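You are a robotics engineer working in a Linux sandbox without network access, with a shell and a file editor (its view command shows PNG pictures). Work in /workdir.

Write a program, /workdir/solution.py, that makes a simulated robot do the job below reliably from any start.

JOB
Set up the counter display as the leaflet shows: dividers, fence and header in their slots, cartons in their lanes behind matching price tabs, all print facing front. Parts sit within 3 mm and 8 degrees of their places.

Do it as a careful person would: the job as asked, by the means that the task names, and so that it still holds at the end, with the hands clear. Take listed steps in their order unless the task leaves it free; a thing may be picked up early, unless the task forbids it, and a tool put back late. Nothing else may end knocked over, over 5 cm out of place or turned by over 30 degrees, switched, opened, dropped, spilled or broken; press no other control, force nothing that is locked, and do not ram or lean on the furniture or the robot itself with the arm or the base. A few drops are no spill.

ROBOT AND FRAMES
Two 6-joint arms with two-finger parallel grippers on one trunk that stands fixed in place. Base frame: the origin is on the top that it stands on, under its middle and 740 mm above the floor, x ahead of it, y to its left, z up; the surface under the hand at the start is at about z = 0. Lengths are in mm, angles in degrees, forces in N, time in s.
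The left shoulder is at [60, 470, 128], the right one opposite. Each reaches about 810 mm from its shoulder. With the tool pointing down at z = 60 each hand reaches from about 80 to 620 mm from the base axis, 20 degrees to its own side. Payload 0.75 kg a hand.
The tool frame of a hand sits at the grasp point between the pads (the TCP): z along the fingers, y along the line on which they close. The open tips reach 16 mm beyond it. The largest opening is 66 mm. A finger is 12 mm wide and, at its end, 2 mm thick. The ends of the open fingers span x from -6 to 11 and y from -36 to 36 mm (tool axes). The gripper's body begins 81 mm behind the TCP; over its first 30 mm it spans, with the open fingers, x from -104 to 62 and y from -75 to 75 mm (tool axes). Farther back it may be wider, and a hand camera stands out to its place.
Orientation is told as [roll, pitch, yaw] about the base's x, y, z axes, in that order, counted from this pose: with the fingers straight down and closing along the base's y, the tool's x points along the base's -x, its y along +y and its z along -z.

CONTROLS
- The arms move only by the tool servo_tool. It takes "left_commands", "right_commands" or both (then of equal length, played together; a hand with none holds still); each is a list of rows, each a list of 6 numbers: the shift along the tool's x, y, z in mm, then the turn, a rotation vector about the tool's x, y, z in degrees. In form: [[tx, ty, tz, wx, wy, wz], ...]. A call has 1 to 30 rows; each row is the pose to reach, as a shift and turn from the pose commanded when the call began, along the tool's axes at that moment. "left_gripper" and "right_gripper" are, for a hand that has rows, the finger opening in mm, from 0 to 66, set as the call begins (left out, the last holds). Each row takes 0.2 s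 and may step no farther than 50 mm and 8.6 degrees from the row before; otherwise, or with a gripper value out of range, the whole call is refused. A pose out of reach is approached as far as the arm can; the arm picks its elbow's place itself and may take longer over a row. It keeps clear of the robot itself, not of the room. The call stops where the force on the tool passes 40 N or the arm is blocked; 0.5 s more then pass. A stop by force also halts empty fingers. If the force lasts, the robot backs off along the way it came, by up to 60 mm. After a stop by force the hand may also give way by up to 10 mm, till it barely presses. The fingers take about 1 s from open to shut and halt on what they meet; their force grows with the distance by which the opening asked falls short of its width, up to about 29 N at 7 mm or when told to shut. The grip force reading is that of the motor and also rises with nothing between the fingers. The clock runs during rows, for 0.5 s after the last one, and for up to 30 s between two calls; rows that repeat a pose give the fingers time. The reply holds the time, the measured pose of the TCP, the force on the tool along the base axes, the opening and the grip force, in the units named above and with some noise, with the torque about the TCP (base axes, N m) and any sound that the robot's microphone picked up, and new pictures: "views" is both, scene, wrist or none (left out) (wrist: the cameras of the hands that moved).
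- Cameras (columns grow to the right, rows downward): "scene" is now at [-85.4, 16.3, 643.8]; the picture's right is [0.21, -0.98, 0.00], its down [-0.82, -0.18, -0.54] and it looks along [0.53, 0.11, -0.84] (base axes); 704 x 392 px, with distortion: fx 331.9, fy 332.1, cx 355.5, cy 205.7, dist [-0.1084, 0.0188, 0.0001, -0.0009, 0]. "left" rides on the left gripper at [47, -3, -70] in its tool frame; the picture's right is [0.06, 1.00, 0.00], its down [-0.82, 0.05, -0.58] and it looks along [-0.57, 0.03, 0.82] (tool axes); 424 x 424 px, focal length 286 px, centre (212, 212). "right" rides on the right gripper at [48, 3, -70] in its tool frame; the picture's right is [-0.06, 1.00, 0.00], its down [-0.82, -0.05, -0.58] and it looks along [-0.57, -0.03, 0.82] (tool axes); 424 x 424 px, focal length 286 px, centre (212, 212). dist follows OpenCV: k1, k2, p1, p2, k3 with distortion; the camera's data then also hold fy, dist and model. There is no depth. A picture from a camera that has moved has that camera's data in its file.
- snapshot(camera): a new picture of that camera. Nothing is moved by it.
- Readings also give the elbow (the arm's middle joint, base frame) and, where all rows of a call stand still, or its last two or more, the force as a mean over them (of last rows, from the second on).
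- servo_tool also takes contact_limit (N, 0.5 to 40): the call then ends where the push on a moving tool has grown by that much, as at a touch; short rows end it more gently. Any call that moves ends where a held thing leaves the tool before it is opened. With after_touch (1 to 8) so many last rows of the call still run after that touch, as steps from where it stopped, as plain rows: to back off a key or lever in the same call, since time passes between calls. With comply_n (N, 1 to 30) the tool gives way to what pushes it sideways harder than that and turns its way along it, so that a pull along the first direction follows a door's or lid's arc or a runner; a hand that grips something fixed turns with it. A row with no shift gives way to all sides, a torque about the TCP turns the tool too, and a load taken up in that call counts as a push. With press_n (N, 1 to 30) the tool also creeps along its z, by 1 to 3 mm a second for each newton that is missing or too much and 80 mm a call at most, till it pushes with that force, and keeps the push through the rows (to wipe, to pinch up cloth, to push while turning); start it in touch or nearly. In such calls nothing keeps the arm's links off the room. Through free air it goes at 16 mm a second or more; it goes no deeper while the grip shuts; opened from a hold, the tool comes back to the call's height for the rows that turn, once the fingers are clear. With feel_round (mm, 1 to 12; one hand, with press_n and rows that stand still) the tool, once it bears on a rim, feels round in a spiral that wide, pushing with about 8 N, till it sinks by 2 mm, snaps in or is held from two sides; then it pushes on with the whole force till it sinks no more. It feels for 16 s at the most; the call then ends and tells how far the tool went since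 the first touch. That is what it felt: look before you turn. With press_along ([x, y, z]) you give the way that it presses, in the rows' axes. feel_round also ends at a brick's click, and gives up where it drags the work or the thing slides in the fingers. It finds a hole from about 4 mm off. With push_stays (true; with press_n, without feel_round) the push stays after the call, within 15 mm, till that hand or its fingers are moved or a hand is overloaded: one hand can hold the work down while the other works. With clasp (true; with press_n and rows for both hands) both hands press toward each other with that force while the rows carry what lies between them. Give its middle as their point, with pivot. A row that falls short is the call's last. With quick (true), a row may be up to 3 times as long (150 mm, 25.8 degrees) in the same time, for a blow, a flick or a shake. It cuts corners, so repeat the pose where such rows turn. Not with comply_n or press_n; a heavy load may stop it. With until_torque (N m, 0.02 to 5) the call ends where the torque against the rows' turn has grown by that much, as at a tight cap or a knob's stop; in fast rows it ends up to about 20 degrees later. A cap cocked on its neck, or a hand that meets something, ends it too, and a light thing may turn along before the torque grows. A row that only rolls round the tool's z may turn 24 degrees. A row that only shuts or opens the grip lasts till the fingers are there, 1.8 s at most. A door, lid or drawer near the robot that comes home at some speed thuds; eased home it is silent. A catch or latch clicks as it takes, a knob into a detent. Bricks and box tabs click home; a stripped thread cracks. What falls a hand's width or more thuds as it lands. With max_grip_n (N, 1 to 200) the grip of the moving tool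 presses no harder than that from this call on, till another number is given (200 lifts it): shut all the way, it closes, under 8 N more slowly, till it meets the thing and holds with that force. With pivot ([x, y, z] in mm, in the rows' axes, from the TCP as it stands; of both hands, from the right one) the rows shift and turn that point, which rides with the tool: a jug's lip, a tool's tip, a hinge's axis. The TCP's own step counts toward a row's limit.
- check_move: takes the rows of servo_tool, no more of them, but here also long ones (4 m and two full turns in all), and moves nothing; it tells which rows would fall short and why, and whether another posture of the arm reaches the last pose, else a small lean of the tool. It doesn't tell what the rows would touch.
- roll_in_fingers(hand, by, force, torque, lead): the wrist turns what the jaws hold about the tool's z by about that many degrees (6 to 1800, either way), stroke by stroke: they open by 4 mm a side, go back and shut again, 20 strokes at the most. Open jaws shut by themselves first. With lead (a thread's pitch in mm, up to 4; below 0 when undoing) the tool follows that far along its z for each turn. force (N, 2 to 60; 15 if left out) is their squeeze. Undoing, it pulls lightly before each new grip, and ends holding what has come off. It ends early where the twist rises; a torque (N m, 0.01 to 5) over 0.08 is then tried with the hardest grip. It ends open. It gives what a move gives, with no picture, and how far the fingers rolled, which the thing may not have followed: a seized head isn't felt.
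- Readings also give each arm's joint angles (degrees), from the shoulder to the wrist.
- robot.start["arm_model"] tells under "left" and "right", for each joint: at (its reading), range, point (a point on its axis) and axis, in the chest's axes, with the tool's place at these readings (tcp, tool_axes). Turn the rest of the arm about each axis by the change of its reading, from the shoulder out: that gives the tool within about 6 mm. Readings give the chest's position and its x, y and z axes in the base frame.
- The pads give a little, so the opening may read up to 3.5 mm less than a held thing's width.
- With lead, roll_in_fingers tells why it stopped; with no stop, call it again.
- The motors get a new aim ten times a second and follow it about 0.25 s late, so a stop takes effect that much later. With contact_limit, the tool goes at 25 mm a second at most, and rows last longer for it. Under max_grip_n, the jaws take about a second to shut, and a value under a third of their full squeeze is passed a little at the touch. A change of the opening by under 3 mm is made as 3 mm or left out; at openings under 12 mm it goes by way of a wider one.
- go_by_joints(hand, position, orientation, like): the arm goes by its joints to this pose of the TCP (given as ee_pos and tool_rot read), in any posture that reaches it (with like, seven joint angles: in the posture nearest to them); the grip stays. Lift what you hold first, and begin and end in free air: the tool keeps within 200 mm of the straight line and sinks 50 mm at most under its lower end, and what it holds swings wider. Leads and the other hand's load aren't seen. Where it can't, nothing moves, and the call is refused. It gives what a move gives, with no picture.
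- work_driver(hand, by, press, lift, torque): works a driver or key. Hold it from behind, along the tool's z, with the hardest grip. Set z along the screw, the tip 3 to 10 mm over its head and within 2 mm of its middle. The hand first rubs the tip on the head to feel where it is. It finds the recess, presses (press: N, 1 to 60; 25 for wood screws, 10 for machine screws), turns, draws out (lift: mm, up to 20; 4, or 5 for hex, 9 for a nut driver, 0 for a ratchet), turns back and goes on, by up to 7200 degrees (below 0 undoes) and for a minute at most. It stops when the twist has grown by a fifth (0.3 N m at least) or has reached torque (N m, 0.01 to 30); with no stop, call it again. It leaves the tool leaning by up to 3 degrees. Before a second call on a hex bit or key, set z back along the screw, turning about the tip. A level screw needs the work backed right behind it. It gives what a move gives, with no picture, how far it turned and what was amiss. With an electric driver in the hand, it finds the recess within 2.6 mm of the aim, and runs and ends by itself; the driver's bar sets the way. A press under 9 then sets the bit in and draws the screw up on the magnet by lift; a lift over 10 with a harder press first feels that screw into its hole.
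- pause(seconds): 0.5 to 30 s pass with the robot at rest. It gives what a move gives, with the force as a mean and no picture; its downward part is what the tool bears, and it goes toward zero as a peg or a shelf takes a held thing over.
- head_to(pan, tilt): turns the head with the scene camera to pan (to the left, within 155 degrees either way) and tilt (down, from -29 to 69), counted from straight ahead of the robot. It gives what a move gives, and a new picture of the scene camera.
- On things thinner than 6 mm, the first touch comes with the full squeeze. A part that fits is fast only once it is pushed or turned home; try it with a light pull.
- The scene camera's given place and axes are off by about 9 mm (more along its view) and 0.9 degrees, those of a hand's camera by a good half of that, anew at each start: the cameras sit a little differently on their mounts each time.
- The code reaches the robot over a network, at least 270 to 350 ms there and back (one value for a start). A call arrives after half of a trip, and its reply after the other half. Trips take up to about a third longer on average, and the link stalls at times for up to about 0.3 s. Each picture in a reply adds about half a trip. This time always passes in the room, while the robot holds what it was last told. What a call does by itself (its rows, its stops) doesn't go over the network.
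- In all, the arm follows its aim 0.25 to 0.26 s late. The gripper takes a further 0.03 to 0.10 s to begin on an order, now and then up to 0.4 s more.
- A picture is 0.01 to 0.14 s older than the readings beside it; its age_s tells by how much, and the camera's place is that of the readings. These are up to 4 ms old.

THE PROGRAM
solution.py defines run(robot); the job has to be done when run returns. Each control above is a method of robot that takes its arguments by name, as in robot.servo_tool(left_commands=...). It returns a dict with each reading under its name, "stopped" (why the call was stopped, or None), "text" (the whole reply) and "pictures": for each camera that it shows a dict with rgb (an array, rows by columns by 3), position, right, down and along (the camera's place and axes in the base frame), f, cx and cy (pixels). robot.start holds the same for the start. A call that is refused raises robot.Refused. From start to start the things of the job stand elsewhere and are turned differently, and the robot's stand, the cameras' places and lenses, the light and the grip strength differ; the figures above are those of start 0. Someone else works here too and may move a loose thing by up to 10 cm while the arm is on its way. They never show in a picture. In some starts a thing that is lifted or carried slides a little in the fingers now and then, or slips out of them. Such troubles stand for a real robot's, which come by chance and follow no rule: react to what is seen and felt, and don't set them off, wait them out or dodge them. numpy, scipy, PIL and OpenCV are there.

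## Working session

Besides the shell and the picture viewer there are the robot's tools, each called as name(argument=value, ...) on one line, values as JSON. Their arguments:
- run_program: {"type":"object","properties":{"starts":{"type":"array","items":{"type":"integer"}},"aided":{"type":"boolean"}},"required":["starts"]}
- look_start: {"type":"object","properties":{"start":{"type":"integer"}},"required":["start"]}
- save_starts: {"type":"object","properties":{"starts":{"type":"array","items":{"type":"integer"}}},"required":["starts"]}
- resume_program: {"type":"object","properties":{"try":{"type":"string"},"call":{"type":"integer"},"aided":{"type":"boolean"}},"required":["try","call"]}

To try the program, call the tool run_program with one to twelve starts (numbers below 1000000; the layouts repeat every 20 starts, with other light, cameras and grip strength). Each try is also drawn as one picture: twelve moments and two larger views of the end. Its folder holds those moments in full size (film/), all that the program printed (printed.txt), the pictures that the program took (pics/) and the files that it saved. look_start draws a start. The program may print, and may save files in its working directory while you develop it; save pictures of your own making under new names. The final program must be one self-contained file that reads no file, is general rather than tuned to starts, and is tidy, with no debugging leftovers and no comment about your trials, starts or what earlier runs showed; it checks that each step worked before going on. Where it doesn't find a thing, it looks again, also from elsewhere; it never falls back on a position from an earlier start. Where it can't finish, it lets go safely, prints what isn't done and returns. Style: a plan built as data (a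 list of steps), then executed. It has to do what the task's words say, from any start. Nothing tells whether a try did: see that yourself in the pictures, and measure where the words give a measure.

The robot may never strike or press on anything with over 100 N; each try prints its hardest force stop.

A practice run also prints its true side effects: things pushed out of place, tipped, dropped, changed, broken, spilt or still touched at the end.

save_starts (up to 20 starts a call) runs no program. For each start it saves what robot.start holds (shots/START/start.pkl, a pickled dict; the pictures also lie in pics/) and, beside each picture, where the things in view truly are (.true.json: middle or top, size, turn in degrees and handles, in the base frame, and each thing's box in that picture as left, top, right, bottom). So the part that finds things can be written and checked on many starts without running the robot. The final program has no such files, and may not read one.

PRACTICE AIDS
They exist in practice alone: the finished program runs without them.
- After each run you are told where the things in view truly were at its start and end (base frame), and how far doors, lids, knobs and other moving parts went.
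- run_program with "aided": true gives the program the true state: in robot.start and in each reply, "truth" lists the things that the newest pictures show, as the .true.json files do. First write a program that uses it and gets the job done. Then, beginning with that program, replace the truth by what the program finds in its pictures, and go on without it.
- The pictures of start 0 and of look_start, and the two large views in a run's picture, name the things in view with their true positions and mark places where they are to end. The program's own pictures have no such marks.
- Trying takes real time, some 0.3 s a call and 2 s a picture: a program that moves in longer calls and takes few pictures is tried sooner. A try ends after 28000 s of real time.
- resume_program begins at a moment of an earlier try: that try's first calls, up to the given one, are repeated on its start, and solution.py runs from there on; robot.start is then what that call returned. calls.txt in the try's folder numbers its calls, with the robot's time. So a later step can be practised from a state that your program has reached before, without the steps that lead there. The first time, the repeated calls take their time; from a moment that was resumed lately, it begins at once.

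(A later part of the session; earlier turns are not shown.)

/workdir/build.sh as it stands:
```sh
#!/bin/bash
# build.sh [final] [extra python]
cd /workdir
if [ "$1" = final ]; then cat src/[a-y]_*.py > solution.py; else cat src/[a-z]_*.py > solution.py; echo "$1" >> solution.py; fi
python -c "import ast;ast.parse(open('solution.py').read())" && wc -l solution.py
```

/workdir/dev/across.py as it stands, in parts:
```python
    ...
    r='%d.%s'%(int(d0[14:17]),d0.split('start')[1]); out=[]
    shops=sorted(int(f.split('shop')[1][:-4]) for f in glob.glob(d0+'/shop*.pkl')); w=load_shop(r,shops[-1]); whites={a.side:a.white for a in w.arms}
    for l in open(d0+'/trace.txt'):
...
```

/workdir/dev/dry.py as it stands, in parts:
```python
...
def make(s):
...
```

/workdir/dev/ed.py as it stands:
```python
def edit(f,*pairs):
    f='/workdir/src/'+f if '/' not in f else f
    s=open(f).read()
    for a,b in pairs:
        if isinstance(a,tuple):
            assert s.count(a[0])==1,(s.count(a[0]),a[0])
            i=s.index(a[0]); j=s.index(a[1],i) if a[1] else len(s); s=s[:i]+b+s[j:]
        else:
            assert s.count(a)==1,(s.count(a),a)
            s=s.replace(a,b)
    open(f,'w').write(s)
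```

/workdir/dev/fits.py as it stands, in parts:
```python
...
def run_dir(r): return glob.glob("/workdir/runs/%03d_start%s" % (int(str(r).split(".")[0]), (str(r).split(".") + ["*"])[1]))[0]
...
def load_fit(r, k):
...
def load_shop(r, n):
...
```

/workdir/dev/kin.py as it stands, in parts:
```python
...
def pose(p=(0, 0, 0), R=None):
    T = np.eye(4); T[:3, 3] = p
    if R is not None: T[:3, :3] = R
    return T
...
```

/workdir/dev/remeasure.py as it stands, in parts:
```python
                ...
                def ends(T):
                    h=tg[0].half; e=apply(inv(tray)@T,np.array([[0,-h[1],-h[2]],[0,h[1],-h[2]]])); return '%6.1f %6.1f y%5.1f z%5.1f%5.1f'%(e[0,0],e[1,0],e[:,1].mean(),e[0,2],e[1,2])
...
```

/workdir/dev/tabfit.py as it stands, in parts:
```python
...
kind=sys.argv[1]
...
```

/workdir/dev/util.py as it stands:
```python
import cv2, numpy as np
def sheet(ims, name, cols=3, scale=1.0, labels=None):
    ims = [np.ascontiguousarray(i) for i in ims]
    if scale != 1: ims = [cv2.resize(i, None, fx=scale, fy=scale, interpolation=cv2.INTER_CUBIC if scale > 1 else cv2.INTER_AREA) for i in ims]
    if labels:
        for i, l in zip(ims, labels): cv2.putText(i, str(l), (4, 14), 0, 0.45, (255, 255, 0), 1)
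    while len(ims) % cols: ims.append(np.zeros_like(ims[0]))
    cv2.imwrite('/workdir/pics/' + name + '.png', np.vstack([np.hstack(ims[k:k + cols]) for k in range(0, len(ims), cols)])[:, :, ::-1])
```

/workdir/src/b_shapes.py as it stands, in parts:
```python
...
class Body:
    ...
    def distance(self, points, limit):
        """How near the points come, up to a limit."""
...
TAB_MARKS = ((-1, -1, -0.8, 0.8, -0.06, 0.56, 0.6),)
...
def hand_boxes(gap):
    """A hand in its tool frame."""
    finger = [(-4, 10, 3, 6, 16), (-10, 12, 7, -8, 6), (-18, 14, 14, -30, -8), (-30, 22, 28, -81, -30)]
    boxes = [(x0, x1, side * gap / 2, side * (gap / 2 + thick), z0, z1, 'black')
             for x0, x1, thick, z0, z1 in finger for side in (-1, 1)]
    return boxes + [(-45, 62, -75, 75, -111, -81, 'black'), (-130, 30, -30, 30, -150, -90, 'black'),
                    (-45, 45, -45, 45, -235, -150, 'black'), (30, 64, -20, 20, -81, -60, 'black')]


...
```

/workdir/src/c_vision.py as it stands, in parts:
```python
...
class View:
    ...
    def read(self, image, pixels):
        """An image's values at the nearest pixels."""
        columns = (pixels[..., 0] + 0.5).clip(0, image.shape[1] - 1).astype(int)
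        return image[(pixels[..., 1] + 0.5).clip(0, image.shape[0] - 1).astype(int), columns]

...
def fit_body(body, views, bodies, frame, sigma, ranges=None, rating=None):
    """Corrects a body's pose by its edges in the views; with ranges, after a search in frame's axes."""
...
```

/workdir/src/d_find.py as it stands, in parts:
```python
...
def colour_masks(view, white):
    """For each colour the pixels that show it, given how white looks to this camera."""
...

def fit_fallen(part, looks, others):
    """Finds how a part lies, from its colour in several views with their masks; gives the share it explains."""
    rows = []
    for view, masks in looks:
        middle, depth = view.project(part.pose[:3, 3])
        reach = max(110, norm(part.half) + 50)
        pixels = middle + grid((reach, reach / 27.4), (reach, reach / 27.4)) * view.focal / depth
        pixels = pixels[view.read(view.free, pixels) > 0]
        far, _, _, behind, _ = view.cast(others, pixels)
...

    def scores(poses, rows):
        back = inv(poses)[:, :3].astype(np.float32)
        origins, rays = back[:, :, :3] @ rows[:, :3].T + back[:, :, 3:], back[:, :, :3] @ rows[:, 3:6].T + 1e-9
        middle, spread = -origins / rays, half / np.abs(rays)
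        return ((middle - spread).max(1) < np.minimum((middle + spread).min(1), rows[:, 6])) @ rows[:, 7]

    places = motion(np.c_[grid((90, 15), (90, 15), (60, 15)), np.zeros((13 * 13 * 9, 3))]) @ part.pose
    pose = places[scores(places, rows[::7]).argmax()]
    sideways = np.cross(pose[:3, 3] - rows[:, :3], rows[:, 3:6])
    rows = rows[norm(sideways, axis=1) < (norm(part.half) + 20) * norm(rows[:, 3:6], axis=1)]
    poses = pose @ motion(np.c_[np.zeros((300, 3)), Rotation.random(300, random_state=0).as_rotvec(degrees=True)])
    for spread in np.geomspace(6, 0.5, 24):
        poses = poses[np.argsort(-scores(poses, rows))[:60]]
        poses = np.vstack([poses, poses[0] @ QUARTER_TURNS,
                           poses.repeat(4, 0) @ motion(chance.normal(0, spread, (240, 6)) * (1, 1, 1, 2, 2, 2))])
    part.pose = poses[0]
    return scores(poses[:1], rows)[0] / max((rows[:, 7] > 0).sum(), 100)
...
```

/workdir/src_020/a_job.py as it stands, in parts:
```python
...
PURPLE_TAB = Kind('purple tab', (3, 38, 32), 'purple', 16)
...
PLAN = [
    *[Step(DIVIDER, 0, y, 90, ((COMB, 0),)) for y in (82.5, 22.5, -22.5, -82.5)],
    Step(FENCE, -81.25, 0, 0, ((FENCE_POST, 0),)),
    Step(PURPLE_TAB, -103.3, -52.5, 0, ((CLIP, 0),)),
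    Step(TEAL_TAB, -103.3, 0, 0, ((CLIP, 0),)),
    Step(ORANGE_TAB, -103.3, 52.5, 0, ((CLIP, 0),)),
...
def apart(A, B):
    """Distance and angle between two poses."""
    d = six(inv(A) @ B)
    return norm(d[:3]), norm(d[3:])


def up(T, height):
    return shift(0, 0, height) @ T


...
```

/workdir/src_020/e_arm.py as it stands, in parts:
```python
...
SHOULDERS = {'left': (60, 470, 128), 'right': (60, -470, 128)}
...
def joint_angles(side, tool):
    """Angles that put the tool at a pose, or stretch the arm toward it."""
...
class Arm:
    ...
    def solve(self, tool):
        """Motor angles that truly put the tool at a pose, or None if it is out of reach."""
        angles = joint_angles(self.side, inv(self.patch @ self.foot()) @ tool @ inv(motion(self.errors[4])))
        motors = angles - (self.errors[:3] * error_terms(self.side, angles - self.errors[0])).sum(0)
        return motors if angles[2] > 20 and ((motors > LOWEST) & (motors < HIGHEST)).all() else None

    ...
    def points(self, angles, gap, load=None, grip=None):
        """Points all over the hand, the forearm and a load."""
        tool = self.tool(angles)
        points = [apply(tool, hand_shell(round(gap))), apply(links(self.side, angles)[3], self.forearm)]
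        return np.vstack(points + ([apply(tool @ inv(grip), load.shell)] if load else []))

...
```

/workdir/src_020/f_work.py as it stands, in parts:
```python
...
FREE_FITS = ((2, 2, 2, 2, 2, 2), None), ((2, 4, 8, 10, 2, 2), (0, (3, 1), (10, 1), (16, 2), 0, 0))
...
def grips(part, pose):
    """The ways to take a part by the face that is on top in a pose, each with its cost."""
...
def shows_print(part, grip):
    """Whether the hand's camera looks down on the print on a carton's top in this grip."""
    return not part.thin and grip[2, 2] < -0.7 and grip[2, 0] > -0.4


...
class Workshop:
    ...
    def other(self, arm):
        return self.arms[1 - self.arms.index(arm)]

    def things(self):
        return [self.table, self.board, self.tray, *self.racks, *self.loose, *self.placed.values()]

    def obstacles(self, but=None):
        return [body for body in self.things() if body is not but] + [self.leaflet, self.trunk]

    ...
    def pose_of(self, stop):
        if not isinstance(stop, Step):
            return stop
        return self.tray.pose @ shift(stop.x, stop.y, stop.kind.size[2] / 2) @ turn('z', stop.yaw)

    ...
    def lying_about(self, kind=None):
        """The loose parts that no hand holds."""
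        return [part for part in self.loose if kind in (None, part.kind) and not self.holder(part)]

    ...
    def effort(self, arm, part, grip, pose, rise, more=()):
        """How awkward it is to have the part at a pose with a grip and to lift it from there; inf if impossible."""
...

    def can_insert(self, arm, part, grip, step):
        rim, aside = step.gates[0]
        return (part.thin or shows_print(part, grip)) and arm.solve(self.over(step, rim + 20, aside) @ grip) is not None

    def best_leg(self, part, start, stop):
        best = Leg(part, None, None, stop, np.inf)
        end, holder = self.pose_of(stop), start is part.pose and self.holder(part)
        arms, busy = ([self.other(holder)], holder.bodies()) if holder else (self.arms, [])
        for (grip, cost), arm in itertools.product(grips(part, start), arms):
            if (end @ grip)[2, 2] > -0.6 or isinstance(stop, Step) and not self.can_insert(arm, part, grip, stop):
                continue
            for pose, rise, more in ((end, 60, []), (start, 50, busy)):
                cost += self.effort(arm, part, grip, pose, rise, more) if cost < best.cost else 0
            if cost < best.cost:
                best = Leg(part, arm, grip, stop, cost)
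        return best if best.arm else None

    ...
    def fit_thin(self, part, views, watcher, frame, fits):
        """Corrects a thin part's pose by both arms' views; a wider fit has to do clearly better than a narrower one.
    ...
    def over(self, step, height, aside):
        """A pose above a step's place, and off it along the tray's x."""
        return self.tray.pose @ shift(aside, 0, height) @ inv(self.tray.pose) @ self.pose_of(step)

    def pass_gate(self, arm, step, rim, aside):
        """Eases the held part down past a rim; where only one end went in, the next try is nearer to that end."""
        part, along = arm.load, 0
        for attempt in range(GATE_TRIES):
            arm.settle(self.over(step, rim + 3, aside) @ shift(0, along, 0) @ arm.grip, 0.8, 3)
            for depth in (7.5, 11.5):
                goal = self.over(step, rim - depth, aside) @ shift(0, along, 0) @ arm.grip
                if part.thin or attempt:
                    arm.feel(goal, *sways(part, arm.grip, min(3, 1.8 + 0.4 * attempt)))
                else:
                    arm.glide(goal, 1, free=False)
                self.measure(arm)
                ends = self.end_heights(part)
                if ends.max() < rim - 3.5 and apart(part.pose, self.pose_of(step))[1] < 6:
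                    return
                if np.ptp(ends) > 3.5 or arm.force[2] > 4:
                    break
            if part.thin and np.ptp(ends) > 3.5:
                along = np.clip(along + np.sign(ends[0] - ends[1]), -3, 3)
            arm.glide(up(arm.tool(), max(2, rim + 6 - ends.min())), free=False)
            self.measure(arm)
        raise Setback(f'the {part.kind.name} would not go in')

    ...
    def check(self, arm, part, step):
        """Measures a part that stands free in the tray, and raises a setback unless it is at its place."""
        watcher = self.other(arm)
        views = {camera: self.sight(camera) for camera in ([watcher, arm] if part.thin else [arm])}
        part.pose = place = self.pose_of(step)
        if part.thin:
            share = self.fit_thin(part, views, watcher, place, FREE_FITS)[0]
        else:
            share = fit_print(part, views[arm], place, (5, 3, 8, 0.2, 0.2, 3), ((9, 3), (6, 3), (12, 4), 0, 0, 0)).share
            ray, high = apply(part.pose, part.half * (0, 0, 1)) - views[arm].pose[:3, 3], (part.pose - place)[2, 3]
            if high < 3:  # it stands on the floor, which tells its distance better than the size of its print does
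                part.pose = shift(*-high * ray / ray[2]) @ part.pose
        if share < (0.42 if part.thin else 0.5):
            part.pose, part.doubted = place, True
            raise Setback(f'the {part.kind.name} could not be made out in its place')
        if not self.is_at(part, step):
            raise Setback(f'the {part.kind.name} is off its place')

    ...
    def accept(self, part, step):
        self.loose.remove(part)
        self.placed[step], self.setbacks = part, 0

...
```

```bash
cd /workdir/dev; python - <<'E'
from ed import edit
edit('f_work.py',
("""    def can_insert(self, arm, part, grip, step):
        rim, aside = step.gates[0]
        return (part.thin or shows_print(part, grip)) and arm.solve(self.over(step, rim + 20, aside) @ grip) is not None
""","""    def insert_effort(self, arm, part, grip, step):
        \"\"\"How hard it is to see a part into its place with a grip; inf if impossible.\"\"\"
        rim, aside = step.gates[0]
        if not (part.thin or shows_print(part, grip)) or arm.solve(self.over(step, rim + 20, aside) @ grip) is None:
            return np.inf
        far = norm(self.pose_of(step)[:3, 3] - SHOULDERS[self.other(arm).side])
        return 0.5 * max(0, far - 560) if part.marks is TAB_MARKS else 0  # too small for the other hand from afar
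"""),
("""            if (end @ grip)[2, 2] > -0.6 or isinstance(stop, Step) and not self.can_insert(arm, part, grip, stop):
                continue
""","""            if (end @ grip)[2, 2] > -0.6:
                continue
            cost += self.insert_effort(arm, part, grip, stop) if isinstance(stop, Step) else 0
"""),
("""                if ends.max() < rim - 3.5 and apart(part.pose, self.pose_of(step))[1] < 6:
                    return
""","""                blocked = part.thin and arm.force[2] > 7
                if ends.max() < rim - 3.5 and apart(part.pose, self.pose_of(step))[1] < 6 and not blocked:
                    return
"""),
("""            share = self.fit_thin(part, views, watcher, place, FREE_FITS)[0]
""","""            share = self.fit_thin(part, views, watcher, place, FREE_FITS)[0]
            share *= fit_body(part, [views[watcher]], self.things(), place, [0.01] * 6).count >= 5  # from the side too
"""))
E
python dry.py 12 1 0 2>&1 | cut -c1-1200; grep -H "fallen" /workdir/runs/0*/trace.txt | grep -v -E "carton|SETBACK" | cut -c15-130
```

```text
layout 12 | div r y-90 t-10 c5  | div r y-90 t-10 c5  | div r y-90 t-10 c5  | div r y-90 t-10 c5  | fen r y90 t-0 c14  | pur r y90 t-10 c73  | tea l y-90 t-20 c39  | ora l y-90 t-10 c26  | tea l y-0 t-0 c40 [170.   0.] | tea r y-0 t-0 c10  | tea l y-0 t-0 c40 [170.   0.] | tea r y-0 t-0 c10  | tea l y-0 t-0 c40 [170.   0.] | tea r y-0 t-0 c10  | peg l y180 t38 c27  | peg l y180 t30 c20  | peg l y-0 t-20 c42  | str l y-0 t-0 c30 [160.   0.] | str r y-0 t-0 c0  | str l y-0 t-0 c30 [160.   0.] | str r y-0 t-0 c0  | hea r y90 t-20 c6 
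  placed 17
  arm-arm 23 rows 4501 cpu 24

layout 1 | div r y90 t30 c9  | div r y-90 t-20 c6  | div r y-90 t-20 c6  | div r y-90 t-20 c7  | fen r y90 t-0 c12  | pur l y-90 t-20 c33  | tea l y-90 t-10 c26  | ora l y-90 t-0 c20  | tea l y-0 t-0 c40 [170.   0.] | tea r y-0 t-0 c10  | tea l y-0 t-0 c40 [170.   0.] | tea r y-0 t-0 c10  | tea l y-0 t-0 c40 [170.   0.] | tea r y-0 t-0 c10  | peg l y180 t20 c18  | peg l y-0 t-0 c10  | peg l y-0 t-10 c15  | str l y180 t38 c20  | str l y180 t38 c15  | hea r y90 t-30 c9 
  placed 17
  arm-arm 20 rows 4317 cpu 21

layout 0 | div r y90 t38 c21  | div r y90 t20 c6  | div r y-90 t-20 c6  | div r y-90 t-20 c8  | fen r y90 t-0 c11  | pur l y-90 t-0 c22  | tea l y-90 t-0 c21  | ora l y-90 t10 c39  | tea l y180 t38 c23  | tea l y-0 t-20 c19  | tea l y-0 t-20 c24  | peg l y-0 t-0 c10  | peg l y-0 t-0 c10  | peg l y-0 t-0 c11  | str l y-0 t-20 c6  | str l y-0 t-0 c0  | hea r y90 t-30 c9 
  placed 17
  arm-arm 19 rows 3890 cpu 18
017_start180/trace.txt:[68 177s]   #35 fallen divider 0.82 6 [ 358.33 -126.86   14.74] [[-0.1, 0.04, -0.99], [0.94, 
017_start180/trace.txt:[276 684s]   #136 fallen fence 0.88 6 [ 182.04 -107.61   19.67] [[0.03, -0.11, -0.99], [-0.65
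017_start180/trace.txt:[299 759s]   #142 fallen fence 0.96 3 [141.   -73.19  11.1 ] [[-0.19, 0.0, 0.98], [-0.34, 0.9
017_start180/trace.txt:[388 993s]   #177 fallen purple tab 0.91 6 [203.29 157.2   19.89] [[0.34, 0.02, 0.94], [-0.06
017_start180/trace.txt:[424 1096s]   #186 fallen purple tab 0.94 6 [203.07 158.2   19.24] [[-0.42, -0.0, -0.91], [-0
017_start180/trace.txt:[514 1346s]   #216 fallen teal tab 0.95 6 [199.64 160.58  20.77] [[-0.52, -0.01, -0.86], [-0.
017_start180/trace.txt:[537 1415s]   #221 fallen teal tab 0.95 6 [255.98 168.95  12.86] [[0.02, 0.01, -1.0], [0.06, 
017_start180/trace.txt:[621 1648s]   #250 fallen orange tab 0.67 6 [211.31 219.18  17.57] [[0.33, 0.02, 0.94], [-0.0
017_start180/trace.txt:[647 1746s]   #254 fallen orange tab 0.65 6 [211.69 219.02  17.45] [[0.3, -0.02, 0.95], [-0.0
017_start180/trace.txt:[674 1848s]   #258 fallen orange tab 0.66 6 [212.24 217.54  17.25] [[-0.31, -0.03, -0.95], [0
017_start180/trace.txt:[699 1939s]   #262 fallen orange tab 0.65 6 [212.7  217.54  17.56] [[-0.29, 0.02, -0.96], [0.
017_start180/trace.txt:[725 2033s]   #266 fallen orange tab 0.67 6 [213.31 216.98  12.5 ] [[0.01, 0.06, -1.0], [0.0,
017_start181/trace.txt:[150 339s]   #87 fallen divider 0.97 5 [ 385.06 -237.62   23.35] [[0.01, -0.52, 0.85], [1.0, 
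017_start181/trace.txt:[191 467s]   #100 fallen fence 0.83 6 [ 295.61 -173.44   38.93] [[-0.54, -0.24, 0.81], [-0.28
017_start181/trace.txt:[265 671s]   #134 fallen divider 0.97 5 [ 385.06 -239.09   22.63] [[-0.01, -0.51, 0.86], [1.0
017_start181/trace.txt:[301 771s]   #142 fallen purple tab 0.73 6 [241.73  59.06  18.65] [[-0.03, 0.18, 0.98], [0.86
017_start181/trace.txt:[313 811s]   #145 fallen divider 0.96 5 [ 384.82 -238.51   22.35] [[0.0, 0.51, -0.86], [-1.0,
017_start181/trace.txt:[368 959s]   #170 fallen divider 0.95 5 [ 384.19 -238.8    22.15] [[0.01, -0.49, 0.87], [1.0,
017_start181/trace.txt:[398 1038s]   #178 fallen divider 0.97 5 [ 385.55 -239.91   22.35] [[0.01, 0.49, -0.87], [-1.
017_start181/trace.txt:[416 1100s]   #181 fallen teal tab 0.83 6 [274.54  95.16  12.35] [[0.11, -0.01, -0.99], [0.07
017_start181/trace.txt:[436 1165s]   #186 fallen divider 0.97 5 [ 385.74 -239.86   22.19] [[0.0, -0.46, 0.89], [-1.0
017_start181/trace.txt:[453 1222s]   #189 fallen teal tab 0.92 6 [274.11  94.98  12.73] [[0.12, 0.01, -0.99], [-0.03
017_start181/trace.txt:[474 1288s]   #194 fallen divider 0.96 5 [ 383.68 -240.16   21.97] [[0.0, -0.46, 0.89], [1.0,
017_start181/trace.txt:[491 1344s]   #197 fallen teal tab 0.96 6 [274.25  94.76  12.83] [[-0.03, 0.02, 1.0], [-0.04,
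017_start181/trace.txt:[510 1408s]   #202 fallen divider 0.96 5 [ 384.94 -240.01   21.94] [[-0.01, 0.5, -0.87], [1.0
017_start181/trace.txt:[527 1464s]   #205 fallen teal tab 0.97 6 [274.49  94.18  13.37] [[-0.02, 0.01, 1.0], [0.05, 
017_start181/trace.txt:[547 1529s]   #210 fallen divider 0.97 5 [ 384.97 -239.9    22.  ] [[-0.01, 0.48, -0.88], [-1
017_start181/trace.txt:[564 1585s]   #213 fallen teal tab 0.96 6 [275.48  94.61  13.61] [[0.01, -0.02, -1.0], [0.04,
017_start181/trace.txt:[583 1649s]   #218 fallen divider 0.96 5 [ 385.59 -239.99   22.65] [[-0.0, 0.46, -0.89], [1.0
017_start181/trace.txt:[601 1712s]   #221 fallen teal tab 0.90 6 [274.86  93.6   12.44] [[0.06, 0.0, -1.0], [0.07, 1
017_start181/trace.txt:[620 1777s]   #226 fallen divider 0.97 5 [ 386.1  -239.97   21.63] [[-0.0, -0.48, 0.88], [1.0
017_start181/trace.txt:[637 1833s]   #229 fallen teal tab 0.97 6 [274.65  93.5   13.56] [[0.06, -0.01, -1.0], [0.03,
017_start181/trace.txt:[656 1899s]   #234 fallen divider 0.97 5 [ 385.76 -239.91   22.07] [[-0.01, 0.5, -0.86], [-1.
017_start181/trace.txt:[674 1962s]   #237 fallen teal tab 0.88 6 [275.22  93.77  13.43] [[-0.02, -0.02, -1.0], [-0.0
017_start181/trace.txt:[704 2046s]   #245 fallen divider 0.97 5 [ 385.35 -240.06   21.83] [[0.01, -0.47, 0.88], [1.0
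017_start181/trace.txt:[722 2109s]   #248 fallen teal tab 0.85 6 [274.79  93.02  12.79] [[-0.08, -0.01, 1.0], [-0.04
017_start181/trace.txt:[736 2152s]   #251 fallen orange tab 0.84 6 [253.87 138.09  20.09] [[-0.27, -0.22, -0.94], [0
017_start181/trace.txt:[765 2232s]   #261 fallen divider 0.96 5 [ 385.15 -240.09   22.58] [[-0.01, -0.45, 0.89], [-1
017_start181/trace.txt:[783 2295s]   #264 fallen teal tab 0.92 6 [275.39  93.51  13.03] [[-0.07, 0.02, 1.0], [0.07, 
017_start181/trace.txt:[797 2339s]   #267 fallen orange tab 0.83 6 [253.43 137.69  20.65] [[0.29, 0.22, 0.93], [0.74
017_start181/trace.txt:[825 2412s]   #277 fallen divider 0.96 5 [ 385.59 -240.42   21.83] [[-0.01, 0.47, -0.88], [1.
017_start181/trace.txt:[843 2476s]   #280 fallen teal tab 0.89 6 [274.65  93.33  13.21] [[-0.02, 0.0, 1.0], [0.01, 1
017_start181/trace.txt:[857 2520s]   #283 fallen orange tab 0.83 6 [254.65 137.89  19.98] [[0.23, 0.21, 0.95], [0.72
017_start181/trace.txt:[871 2567s]   #288 fallen divider 0.96 5 [ 384.36 -240.25   22.3 ] [[-0.01, -0.49, 0.87], [1.
017_start181/trace.txt:[889 2631s]   #291 fallen teal tab 0.87 6 [275.05  93.17  12.28] [[0.02, -0.05, -1.0], [0.05,
017_start181/trace.txt:[903 2674s]   #294 fallen orange tab 0.83 6 [254.71 137.79  20.29] [[0.31, 0.22, 0.92], [-0.7
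017_start181/trace.txt:[917 2722s]   #299 fallen divider 0.96 5 [ 385.65 -240.24   22.42] [[-0.0, 0.47, -0.88], [1.0
017_start181/trace.txt:[935 2785s]   #302 fallen teal tab 0.92 6 [275.2   93.07  13.49] [[-0.01, 0.02, -1.0], [-0.05
017_start181/trace.txt:[949 2829s]   #305 fallen orange tab 0.84 6 [253.74 137.58  20.49] [[0.26, 0.25, 0.93], [0.75
017_start181/trace.txt:[963 2877s]   #310 fallen divider 0.96 5 [ 385.65 -240.14   22.14] [[-0.0, 0.49, -0.87], [1.0
017_start181/trace.txt:[981 2941s]   #313 fallen teal tab 0.91 6 [275.07  93.27  13.17] [[-0.0, 0.01, 1.0], [-0.03, 
017_start181/trace.txt:[995 2985s]   #316 fallen orange tab 0.83 6 [255.02 138.26  20.23] [[0.26, 0.31, 0.91], [0.74
017_start181/trace.txt:[1009 3033s]   #321 fallen divider 0.96 5 [ 385.92 -240.2    22.11] [[-0.01, -0.49, 0.87], [-
017_start181/trace.txt:[1027 3096s]   #324 fallen teal tab 0.87 6 [275.05  93.7   13.15] [[-0.05, 0.0, 1.0], [-0.04,
017_start181/trace.txt:[1041 3140s]   #327 fallen orange tab 0.84 6 [254.04 137.75  20.03] [[0.26, 0.22, 0.94], [0.7
017_start182/trace.txt:[92 224s]   #53 fallen divider 0.95 5 [ 383.54 -219.8    22.49] [[-0.0, -0.5, 0.87], [-1.0, -
017_start182/trace.txt:[163 396s]   #91 fallen divider 0.96 5 [ 383.99 -220.65   22.97] [[-0.01, 0.51, -0.86], [-1.0
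017_start182/trace.txt:[178 446s]   #97 fallen divider 0.96 5 [ 383.12 -220.71   23.49] [[-0.0, 0.46, -0.89], [-1.0,
017_start182/trace.txt:[192 492s]   #102 fallen divider 0.97 5 [ 383.84 -219.99   22.69] [[0.0, -0.5, 0.86], [1.0, 0
017_start182/trace.txt:[207 542s]   #108 fallen divider 0.96 5 [ 383.86 -220.26   23.12] [[0.01, 0.48, -0.88], [1.0,
017_start182/trace.txt:[221 587s]   #113 fallen divider 0.97 5 [ 384.4  -219.88   23.16] [[0.01, -0.49, 0.87], [-1.0
017_start182/trace.txt:[236 637s]   #119 fallen divider 0.95 5 [ 383.53 -219.98   23.71] [[0.01, -0.48, 0.88], [1.0,
017_start182/trace.txt:[267 725s]   #127 fallen fence 0.92 6 [ 269.27 -197.53   29.99] [[-0.0, 0.16, -0.99], [0.18, 
017_start182/trace.txt:[279 764s]   #130 fallen divider 0.97 5 [ 383.75 -220.05   23.48] [[-0.0, 0.51, -0.86], [-1.0
017_start182/trace.txt:[336 905s]   #162 fallen divider 0.97 5 [ 384.08 -220.44   23.19] [[0.01, -0.5, 0.87], [-1.0,
017_start182/trace.txt:[371 1003s]   #169 fallen purple tab 0.94 6 [251.7  133.14  21.95] [[-0.49, 0.03, -0.87], [0.
017_start182/trace.txt:[449 1220s]   #202 fallen divider 0.96 5 [ 384.57 -220.98   21.29] [[0.01, -0.49, 0.87], [1.0
017_start182/trace.txt:[479 1300s]   #210 fallen divider 0.95 5 [ 384.07 -221.81   21.83] [[0.01, -0.52, 0.85], [1.0
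017_start182/trace.txt:[497 1363s]   #213 fallen teal tab 0.96 6 [244.65 106.66  19.8 ] [[0.02, 0.28, -0.96], [0.19,
017_start182/trace.txt:[511 1409s]   #218 fallen divider 0.95 5 [ 384.05 -221.74   21.8 ] [[-0.01, 0.47, -0.88], [1.
017_start182/trace.txt:[525 1453s]   #223 fallen divider 0.96 5 [ 384.05 -221.72   21.95] [[-0.01, -0.48, 0.88], [-1
017_start182/trace.txt:[543 1516s]   #226 fallen teal tab 0.95 6 [244.26 107.13  19.94] [[0.01, -0.31, 0.95], [-0.21
017_start182/trace.txt:[619 1748s]   #255 fallen divider 0.97 5 [ 384.43 -221.67   22.53] [[0.01, -0.46, 0.89], [1.0
017_start182/trace.txt:[651 1852s]   #262 fallen divider 0.96 5 [ 382.52 -221.73   22.75] [[-0.01, -0.49, 0.87], [-1
017_start182/trace.txt:[693 1962s]   #287 fallen divider 0.96 5 [ 383.35 -222.     23.53] [[-0.01, -0.5, 0.87], [-1.
017_start182/trace.txt:[724 2048s]   #295 fallen divider 0.95 5 [ 384.38 -222.27   23.41] [[0.01, 0.47, -0.88], [1.0
017_start182/trace.txt:[741 2107s]   #298 fallen orange tab 0.68 6 [300.35 157.07  12.91] [[-0.07, 0.02, 1.0], [0.0,
017_start182/trace.txt:[760 2173s]   #303 fallen divider 0.95 5 [ 383.97 -221.8    22.99] [[0.0, -0.48, 0.88], [1.0,
017_start182/trace.txt:[777 2231s]   #306 fallen orange tab 0.77 6 [307.1  141.86  13.12] [[-0.01, -0.01, -1.0], [0.
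017_start182/trace.txt:[796 2295s]   #311 fallen divider 0.97 5 [ 384.07 -222.13   23.3 ] [[-0.0, 0.44, -0.9], [1.0,
017_start182/trace.txt:[813 2353s]   #314 fallen orange tab 0.75 6 [306.5  141.22  12.91] [[-0.05, 0.08, 1.0], [0.03
017_start182/trace.txt:[836 2426s]   #320 fallen divider 0.96 5 [ 384.09 -222.86   23.32] [[0.01, -0.45, 0.89], [1.0
017_start182/trace.txt:[854 2489s]   #323 fallen orange tab 0.69 6 [250.14  85.68  16.27] [[0.04, -0.2, -0.98], [0.9
017_start183/trace.txt:[162 382s]   #87 fallen divider 0.98 6 [ 392.66 -362.82   24.14] [[-0.01, 0.43, 0.9], [1.0, -
017_start183/trace.txt:[183 443s]   #93 fallen divider 0.97 6 [ 392.55 -362.91   23.34] [[-0.0, -0.43, -0.9], [1.0, 
017_start183/trace.txt:[211 530s]   #101 fallen divider 0.97 6 [ 392.42 -361.42   22.59] [[0.01, -0.45, -0.9], [1.0,
017_start183/trace.txt:[232 592s]   #107 fallen divider 0.97 6 [ 393.42 -361.57   22.08] [[0.01, -0.43, -0.9], [-1.0
017_start183/trace.txt:[253 655s]   #113 fallen divider 0.97 6 [ 393.04 -360.91   23.07] [[0.0, -0.45, -0.89], [1.0,
017_start183/trace.txt:[302 812s]   #120 fallen divider 0.96 6 [ 392.51 -359.78   22.44] [[-0.0, -0.43, -0.9], [-1.0
017_start183/trace.txt:[411 1105s]   #158 fallen purple tab 0.95 6 [221.8    8.61  13.56] [[-0.02, -0.02, 1.0], [0.0
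017_start183/trace.txt:[508 1377s]   #189 fallen divider 0.97 6 [ 393.8  -358.16   19.65] [[0.01, 0.43, 0.9], [-1.0,
017_start183/trace.txt:[525 1436s]   #192 fallen teal tab 0.98 6 [247.82 169.62  14.16] [[0.02, 0.01, -1.0], [-0.86,
017_start183/trace.txt:[612 1754s]   #213 fallen divider 0.98 6 [ 393.1  -357.74   19.58] [[-0.01, -0.4, -0.92], [-1
017_start183/trace.txt:[629 1812s]   #216 fallen teal tab 0.94 6 [236.17   2.78  25.04] [[0.27, -0.34, -0.9], [-0.94
017_start183/trace.txt:[661 1900s]   #224 fallen divider 0.97 6 [ 392.98 -357.09   19.52] [[0.01, 0.42, 0.91], [-1.0
017_start183/trace.txt:[679 1965s]   #227 fallen orange tab 0.78 6 [261.44 121.27  22.95] [[0.04, -0.01, -1.0], [0.0
017_start183/trace.txt:[743 2147s]   #251 fallen divider 0.97 6 [ 394.27 -356.94   19.67] [[0.01, -0.39, -0.92], [1.
017_start192/trace.txt:[80 206s]   #38 fallen divider 0.80 6 [358.81 -91.12  30.08] [[0.1, 0.01, -0.99], [-0.99, -0.
017_start192/trace.txt:[281 706s]   #118 fallen fence 0.88 6 [ 279.2  -193.88   61.78] [[-1.0, -0.02, -0.03], [0.03,
017_start192/trace.txt:[350 868s]   #151 fallen purple tab 0.91 6 [262.49  95.61  13.69] [[0.04, -0.01, 1.0], [0.3, 
017_start192/trace.txt:[391 1003s]   #156 fallen purple tab 0.92 6 [262.59  95.24  13.25] [[0.04, -0.01, 1.0], [0.26
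017_start192/trace.txt:[431 1134s]   #162 fallen purple tab 0.92 6 [261.5   96.2   13.63] [[0.01, -0.05, -1.0], [-0.
017_start192/trace.txt:[471 1265s]   #168 fallen purple tab 0.90 6 [261.74  96.49  13.42] [[0.02, -0.0, -1.0], [-0.3
017_start192/trace.txt:[511 1395s]   #174 fallen purple tab 0.90 6 [262.49  96.78  13.48] [[0.0, 0.03, 1.0], [-0.25,
017_start192/trace.txt:[552 1527s]   #180 fallen purple tab 0.91 6 [262.09  97.05  13.53] [[-0.01, -0.03, -1.0], [0.
017_start192/trace.txt:[574 1596s]   #185 fallen header 0.89 6 [ 487.05 -362.96   78.98] [[1.0, 0.01, -0.04], [-0.01
017_start192/trace.txt:[592 1659s]   #188 fallen purple tab 0.91 6 [262.68  97.    13.45] [[0.06, -0.01, 1.0], [0.3,
017_start192/trace.txt:[632 1790s]   #194 fallen purple tab 0.89 6 [262.37  96.97  14.09] [[-0.01, 0.02, -1.0], [-0.
017_start192/trace.txt:[669 1893s]   #202 fallen header 0.86 6 [ 486.4  -364.83   76.5 ] [[1.0, 0.0, -0.04], [-0.0, 
017_start192/trace.txt:[686 1951s]   #205 fallen teal tab 0.96 6 [225.97  84.49  21.97] [[0.03, -0.02, -1.0], [0.49,
017_start192/trace.txt:[701 1999s]   #208 fallen purple tab 0.89 6 [262.87  97.6   13.52] [[-0.01, 0.01, 1.0], [-0.2
017_start192/trace.txt:[794 2281s]   #239 fallen purple tab 0.89 6 [262.07  97.99  13.99] [[0.03, 0.03, 1.0], [-0.29
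017_start192/trace.txt:[844 2426s]   #248 fallen purple tab 0.90 6 [262.74  97.77  13.92] [[0.02, 0.0, -1.0], [0.33,
017_start192/trace.txt:[858 2470s]   #251 fallen orange tab 0.46 6 [258.57 172.05  13.59] [[0.2, -0.01, -0.98], [-0.
017_start192/trace.txt:[909 2610s]   #262 fallen purple tab 0.92 6 [262.45  97.93  13.99] [[-0.0, -0.01, -1.0], [-0.
017_start192/trace.txt:[923 2652s]   #265 fallen orange tab 0.51 6 [257.54 171.29  14.51] [[-0.06, -0.06, -1.0], [-0
017_start193/trace.txt:[161 377s]   #86 fallen divider 0.91 6 [ 377.46 -171.98   25.96] [[-0.01, 0.41, -0.91], [-0.9
017_start193/trace.txt:[252 602s]   #119 fallen fence 0.97 6 [ 282.78 -204.42   13.63] [[0.07, -0.0, -1.0], [-0.01, 
017_start193/trace.txt:[339 834s]   #155 fallen purple tab 0.94 6 [281.84  71.02  54.78] [[0.02, 0.02, 1.0], [0.01, 
017_start193/trace.txt:[422 1049s]   #182 fallen teal tab 0.92 6 [304.26 116.92  18.81] [[-0.01, -0.29, -0.96], [-0.
017_start193/trace.txt:[446 1132s]   #186 fallen teal tab 0.84 6 [303.35 117.54  18.05] [[0.02, -0.19, -0.98], [-0.3
017_start193/trace.txt:[480 1220s]   #195 fallen teal tab 0.93 6 [303.38 117.77  19.46] [[-0.03, 0.25, 0.97], [0.43,
017_start193/trace.txt:[504 1299s]   #199 fallen teal tab 0.93 6 [303.58 117.95  19.74] [[-0.01, 0.24, 0.97], [-0.4,
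017_start193/trace.txt:[528 1379s]   #203 fallen teal tab 0.94 6 [303.47 118.03  18.68] [[-0.05, 0.22, 0.97], [-0.39
017_start193/trace.txt:[552 1459s]   #207 fallen teal tab 0.93 6 [303.53 118.82  19.05] [[0.02, -0.23, -0.97], [0.39
017_start193/trace.txt:[576 1539s]   #211 fallen teal tab 0.93 6 [303.23 119.14  19.11] [[-0.05, 0.21, 0.98], [0.41,
017_start193/trace.txt:[600 1618s]   #215 fallen teal tab 0.91 6 [303.67 119.93  18.67] [[0.02, -0.2, -0.98], [-0.37
017_start193/trace.txt:[637 1721s]   #222 fallen teal tab 0.91 6 [303.5  120.12  18.68] [[-0.04, 0.23, 0.97], [-0.36
017_start193/trace.txt:[651 1763s]   #225 fallen orange tab 0.78 6 [277.58 206.72  14.07] [[-0.05, 0.01, -1.0], [0.0
018_start216/trace.txt:[274 655s]   #172 fallen purple tab 0.91 6 [252.4  -94.08  38.57] [[0.73, -0.24, -0.64], [0.1
020_start260/trace.txt:[235 580s]   #130 fallen purple tab 0.96 6 [184.46 179.16  17.45] [[0.33, 0.0, -0.94], [0.01,
020_start292/trace.txt:[273 655s]   #169 fallen purple tab 0.04 6 [ 257.92 -141.99    4.  ] [[0.69, 0.33, 0.65], [0.
020_start292/trace.txt:[301 744s]   #173 fallen purple tab 0.00 6 [ 159.06 -237.14  -28.73] [[0.96, -0.23, -0.14], [
020_start292/trace.txt:[329 831s]   #177 fallen purple tab 0.73 6 [ 245.21 -144.38   39.05] [[0.84, -0.02, 0.54], [-
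```

```bash
cd /workdir/dev; cat > w3.py <<'E'
from fits import *
w=load_shop('20.292',187); st=PLAN[5]; p=w.lying_about(PURPLE_TAB)[0]; print(p.pose[:3,3],[ (q.kind.name[:4],q.pose[:2,3].round()) for q in w.loose])
def gd(g): return 'y%.0f t%.0f' % (np.degrees(np.arctan2(-g[0, 1], g[1, 1])), np.degrees(np.arcsin(g[2, 0])))
a=w.arms[0]
for g,c in grips(p,p.pose):
    e=[w.insert_effort(a,p,g,st),w.effort(a,p,g,w.pose_of(st),60),w.effort(a,p,g,p.pose,50)]
    if np.isfinite(e).sum()>=2: print(gd(g),c,np.round(e))
E
python w3.py; cat > w4.py <<'E'
from fits import *
import lib, inspect
src=open('/workdir/src/d_find.py').read()
def variant(*subs):
    s=src[src.index('def fit_fallen'):src.index('def ink')]
    for a,b in subs: assert a in s; s=s.replace(a,b)
    g=dict(lib.__dict__); exec(s,g); return g['fit_fallen']
V=[variant(),variant(("scores(places, rows[::7])","scores(places, np.c_[rows[:, :7], rows[:, 7].clip(-0.2)][::7])")),
   variant(("scores(places, rows[::7])","scores(places, rows[rows[:, 7] > 0][::1 + (rows[:, 7] > 0).sum() // 1500])"))]
for a in sys.argv[1:]:
  r,ks=a.split(':')
  for k in map(int,ks.split(',')):
    d,views,bodies,tg=load_fit(r,k); p=tg[0]; w=load_shop(r,max(n for n in [int(f.split('shop')[1][:-4]) for f in glob.glob(run_dir(r)+'/shop*.pkl')] if n<=d['n']))
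    looks=[(v,colour_masks(v,w.arms[int(v.pose[1,3]<p.pose[1,3])].white)) for v in views]; s='%s #%d %s'%(r,k,p.kind.name[:8])
    for f in V:
        p.pose=d['before']; t=time.time(); sh=f(p,looks,bodies[:-1]); s+=' | %.2f %s %.1fs'%(sh,p.pose[:3,3].round(),time.time()-t)
    print(s)
E
python w4.py 20.292:169,173,177 20.260:130 18.216:172 17.180:35,136,177,250 17.192:38,118,185,251 17.193:86,155 17.183:216
```

```text
[249.5  78.9  28. ] [('stra', array([480., 255.])), ('stra', array([480., 167.])), ('peg ', array([321.,  79.])), ('peg ', array([316., 181.])), ('peg ', array([327., 264.])), ('tea ', array([399., 167.])), ('tea ', array([399., 255.])), ('tea ', array([398.,  79.])), ('teal', array([249., 165.])), ('purp', array([250.,  79.])), ('oran', array([246., 246.])), ('head', array([ 502., -375.]))]
y90 t20 6.0 [ 0. 53. 18.]
y90 t30 9.0 [ 0. 33. 12.]
y90 t38 11.4 [ 0. inf 16.]
y90 t45 27.5 [ 0. 25. inf]
y-90 t-20 6.0 [ 0. inf  9.]
y-90 t-30 9.0 [ 0. 21.  9.]
y-90 t-38 11.4 [ 0. 19. 16.]
y-90 t-45 27.5 [ 0. 19. inf]
y-90 t-52 43.6 [ 0. 19. inf]
20.292 #169 purple t | 0.07 [ 258. -137.   13.] 1.2s | 0.75 [ 246. -145.   39.] 0.9s | 0.75 [ 246. -145.   39.] 0.9s
20.292 #173 purple t | 0.00 [ 159. -237.  -29.] 0.7s | 0.74 [ 246. -145.   39.] 0.8s | 0.74 [ 246. -145.   39.] 0.8s
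20.292 #177 purple t | 0.73 [ 245. -144.   39.] 1.0s | 0.73 [ 245. -144.   39.] 1.1s | 0.73 [ 245. -144.   39.] 0.8s
20.260 #130 purple t | 0.96 [185. 179.  18.] 1.0s | 0.96 [185. 179.  18.] 0.9s | 0.96 [185. 179.  17.] 0.8s
18.216 #172 purple t | 0.90 [253. -94.  38.] 1.0s | 0.90 [253. -94.  38.] 0.9s | 0.89 [252. -94.  39.] 0.8s
17.180 #35 divider | 0.87 [ 325. -116.   21.] 1.2s | 0.82 [ 326. -116.   19.] 1.3s | 0.82 [ 326. -116.   19.] 1.2s
17.180 #136 fence | 0.91 [ 181. -107.   19.] 1.8s | 0.90 [ 181. -107.   19.] 1.5s | 0.90 [ 180. -106.   18.] 2.0s
17.180 #177 purple t | 0.91 [203. 158.  19.] 0.7s | 0.91 [203. 158.  20.] 0.7s | 0.91 [203. 158.  20.] 0.6s
17.180 #250 orange t | 0.67 [211. 219.  17.] 0.7s | 0.66 [211. 219.  18.] 0.7s | 0.65 [211. 219.  17.] 0.6s
17.192 #38 divider | 0.73 [359. -91.  28.] 1.0s | 0.73 [359. -91.  28.] 1.1s | 0.38 [418. -80.  20.] 1.0s
17.192 #118 fence | 0.88 [ 280. -193.   62.] 1.9s | 0.88 [ 280. -195.   61.] 1.9s | 0.88 [ 280. -195.   61.] 2.1s
17.192 #185 header | 0.89 [ 487. -364.   79.] 2.0s | 0.90 [ 487. -362.   80.] 2.1s | 0.90 [ 487. -362.   80.] 2.0s
17.192 #251 orange t | 0.47 [261. 172.  13.] 0.7s | 0.45 [247. 175.  20.] 0.7s | 0.45 [243. 176.  22.] 0.6s
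17.193 #86 divider | 0.91 [ 378. -172.   26.] 1.5s | 0.91 [ 378. -172.   26.] 1.5s | 0.91 [ 378. -172.   26.] 1.4s
17.193 #155 purple t | 0.94 [282.  72.  54.] 0.9s | 0.93 [282.  72.  55.] 1.0s | 0.93 [282.  72.  55.] 0.9s
17.183 #216 teal tab | 0.93 [236.   3.  25.] 0.8s | 0.93 [236.   3.  25.] 0.8s | 0.93 [236.   3.  25.] 0.7s
```

```bash
cd /workdir/dev; python - <<'E'
from ed import edit
edit('d_find.py',
("""    pose = places[scores(places, rows[::7]).argmax()]
""","""    lenient = np.c_[rows[::7, :7], rows[::7, 7].clip(-0.2)]  # its turn isn't known yet
    pose = places[scores(places, lenient).argmax()]
"""))
E
cat > w3.py <<'E'
from dry import *
import dry
w=dry.W=make(12); w.rows=0
for st in PLAN[:5]:
    p=w.lying_about(st.kind)[0]; p.pose=w.pose_of(st); w.accept(p,st)
st=PLAN[5]; p=w.lying_about(PURPLE_TAB)[0]; print(p.pose[:3,3],p.pose[:3,0])
a=w.arms[0]
for g,c in grips(p,p.pose):
    e=[w.insert_effort(a,p,g,st),w.effort(a,p,g,w.pose_of(st),60),w.effort(a,p,g,p.pose,50)]
    if np.isfinite(e).sum()>=2: print(gd(g),c,np.round(e))
E
python w3.py
```

```text
[240.  75.  28.] [1. 0. 0.]
y90 t20 6.0 [ 0. inf 18.]
y90 t30 9.0 [ 0. inf 12.]
y-90 t-20 6.0 [ 0. inf  9.]
y-90 t-30 9.0 [ 0. inf  9.]
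y-90 t-38 11.4 [ 0. inf 16.]
```

```bash
cd /workdir/dev; cat >> w3.py <<'E'
for W_ in (w, load_shop('20.292',187)):
  a=W_.arms[0]; p=W_.lying_about(PURPLE_TAB)[0]; print(a.errors[0].round(1),a.errors[3].round(1),W_.pose_of(st)[:3,3])
  for g,c in grips(p,p.pose):
    if gd(g) in ('y-90 t-30','y-90 t-38','y90 t30'):
        T=W_.pose_of(st)@g; lo,hi=a.solve(T),a.solve(up(T,60)); print(gd(g),joint_angles('left',T).round(),joint_angles('left',up(T,60)).round(), lo is not None and [round(b.distance(a.points(lo,13),10),1) for b in W_.obstacles(p) if b.distance(a.points(lo,13),10)<10])
E
python w3.py | tail -8
```

```text
[0. 0. 0. 0. 0. 0.] [0. 0. 0. 0. 0. 0.] [ 242.  -147.5   33.6]
y90 t30 [ -70.   44.   61.  -13.   47. -154.] [ -70.   42.   54.  -12.   56. -156.] [np.float64(8.8), np.float64(0.1)]
y-90 t-30 [-71.  45.  58. -13.  49.  26.] [-71.  43.  51. -11.  58.  23.] [np.float64(0.1)]
y-90 t-38 [-70.  41.  69. -22.  35.  34.] [-70.  38.  64. -18.  44.  29.] [np.float64(0.1)]
[ 0.1  0.3 -0.6 -0.1  0.8  0.9] [11.4  5.8  0.4  0.1 -0.2  0. ] [ 250.65 -142.22   33.6 ]
y90 t30 [ -69.   44.   62.  -14.   47. -152.] [ -69.   41.   55.  -12.   56. -155.] [np.float64(8.8), np.float64(0.5)]
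y-90 t-30 [-70.  45.  59. -14.  48.  27.] [-70.  42.  52. -12.  58.  24.] [np.float64(0.6)]
y-90 t-38 [-69.  41.  70. -23.  35.  36.] [-69.  37.  65. -19.  44.  31.] [np.float64(0.6)]
```

```bash
cd /workdir/dev; python - <<'E'
from ed import edit
edit('b_shapes.py',
("""    finger = [(-4, 10, 3, 6, 16), (-10, 12, 7, -8, 6), (-18, 14, 14, -30, -8), (-30, 22, 28, -81, -30)]
""","""    finger = [(-4, 10, 3, 6, 16), (-10, 12, 7, -8, 6), (-14, 13, 11, -20, -8), (-18, 14, 14, -30, -20),
              (-30, 22, 28, -81, -30)]
"""))
E
python dry.py 12 1 0 13 2>&1 | cut -c1-330; ./tr 20.264 150 | grep -B7 -A5 SETBACK | cut -c1-150 | head -60
```

```text
layout 12 | div r y-90 t-10 c5  | div r y-90 t-10 c5  | div r y-90 t-10 c5  | div r y-90 t-10 c5  | fen r y90 t-0 c14  | pur l y-90 t-30 c35  | tea l y-90 t-20 c34  | ora l y-90 t-10 c23  | tea l y-0 t-0 c40 [170.   0.] | tea r y-0 t-0 c10  | tea l y-0 t-0 c40 [170.   0.] | tea r y-0 t-0 c10  | tea l y-0 t-0 c40 [170.   0.] | te
  placed 17
  arm-arm 23 rows 4509 cpu 27

layout 1 | div r y90 t30 c9  | div r y-90 t-20 c6  | div r y-90 t-20 c6  | div r y-90 t-20 c7  | fen r y90 t-0 c12  | pur l y-90 t-20 c28  | tea l y-90 t-10 c23  | ora l y-90 t-0 c18  | tea l y-0 t-0 c40 [170.   0.] | tea r y-0 t-0 c10  | tea l y-0 t-0 c40 [170.   0.] | tea r y-0 t-0 c10  | tea l y-0 t-0 c40 [170.   0.] | tea r 
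  placed 17
  arm-arm 20 rows 4317 cpu 22

layout 0 | div r y90 t38 c21  | div r y90 t20 c6  | div r y-90 t-20 c6  | div r y-90 t-20 c8  | fen r y90 t-0 c11  | pur l y-90 t-0 c20  | tea l y-90 t-0 c19  | ora l y-90 t20 c30  | tea l y180 t38 c23  | tea l y-0 t-20 c19  | tea l y-0 t-20 c24  | peg l y-0 t-0 c10  | peg l y-0 t-0 c10  | peg l y-0 t-0 c11  | str l y-0 t-20 c6 
  placed 17
  arm-arm 19 rows 3918 cpu 20

layout 13 | div r y90 t38 c28  | div r y-90 t-20 c9  | div r y-90 t-10 c5  | div r y-90 t-10 c5  | fen r y90 t-0 c11  | pur l y-90 t-10 c23  | tea l y-90 t-0 c18  | ora l y-90 t-0 c23  | tea l y180 t38 c29  | tea l y180 t30 c21  | tea l y180 t20 c39  | peg l y-0 t-0 c12  | peg l y-0 t-0 c10  | peg l y-0 t-0 c10  | str l y-0 t-20
  placed 17
  arm-arm 29 rows 3908 cpu 20
[552 1185s] settle left [0.6 -0.1 -0.1 -0.0 0.0 -0.1]
[553 1187s] glide left [-0.0 -0.3 1.1 -0.0 0.1 -0.0] F [-0.2 -1.1 0.2]
[554 1187s] #297 cam sight 0.6 169 [-0.1 -0.2 0.2 -0.0 0.1 -0.0]
[554 1187s] #298 body measure straw carton P0.9 moved [-0. 0. -0.0 -0.0 -0.0 0.] at [30.5 -0.3 47.7 -0.2 0. -0.1]
[556 1192s] glide left [0.9 -0.5 -2.5 0.1 -0.0 0.4] F [0.3 -1. -2.]
[557 1192s] #299 cam sight 0.6 257 [0.1 0.3 0.1 0.0 -0.0 0.0]
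[557 1192s] #300 body check straw carton P0.9 moved [-2.3 -0.4 -0.3 0.0 -0.0 -0.2] at [28.8 -0.4 47.1 0.0 -0.0 -0.2]
[557 1192s] SETBACK the straw carton is off its place
[559 1196s] glide left [0.9 -0.8 -0.5 0.1 -0.0 -0.0] F [-1.9 4.3 -1.5]
[563 1209s] #301 body tray_in tray 0.6 169 moved [-0.2 -0.1 -0. -0. -0. -0.1] at [341.7 -53.9 17.6 -0. -0. 0.0]
[563 1209s] LEG straw carton ('right', 'final', 3, 'yaw -0 tilt -10') cpu 115
[565 1214s] #302 body locate straw carton P0.3 moved [-0.0 0.0 -0.0 -0.0 0.0 -0.0] at [28.7 -0.3 47.4 -0.0 0.0 -0.2]
[565 1214s] SETBACK the straw carton is not where it was
[568 1222s] #303 body tray_in tray 0.6 170 moved [-0.2 -0.1 -0. -0. -0. -0.1] at [341.7 -53.9 17.6 -0. -0. -0.0]
[583 1270s] #304 fallen straw carton 0.8 6 [370.4 -55.0 64.6] [[1.0, -0.03, -0.0], [-0.03, -1.0, 0.0], [-0.02, -0.03, -1.0]]
[583 1270s] faces [[1.0, -0.03, -0.0], [0.03, 1.0, -0.0], [0.02, 0.03, 1.0]]
[583 1270s] INSPECTED straw carton [370.4 -55.0 65.1] [[1.0, -0.03, 0.0], [0.03, 1.0, 0.0], [0.0, 0.0, 1.0]]
[583 1270s] LEG straw carton ('right', 'final', 7, 'yaw 180 tilt 20') cpu 119
```

```bash
cd /workdir; ./build.sh "" && python -c "import ast;ast.parse(open('solution.py').read())" && rm -rf src_021 && cp -r src src_021
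```

```text
2061 solution.py
```

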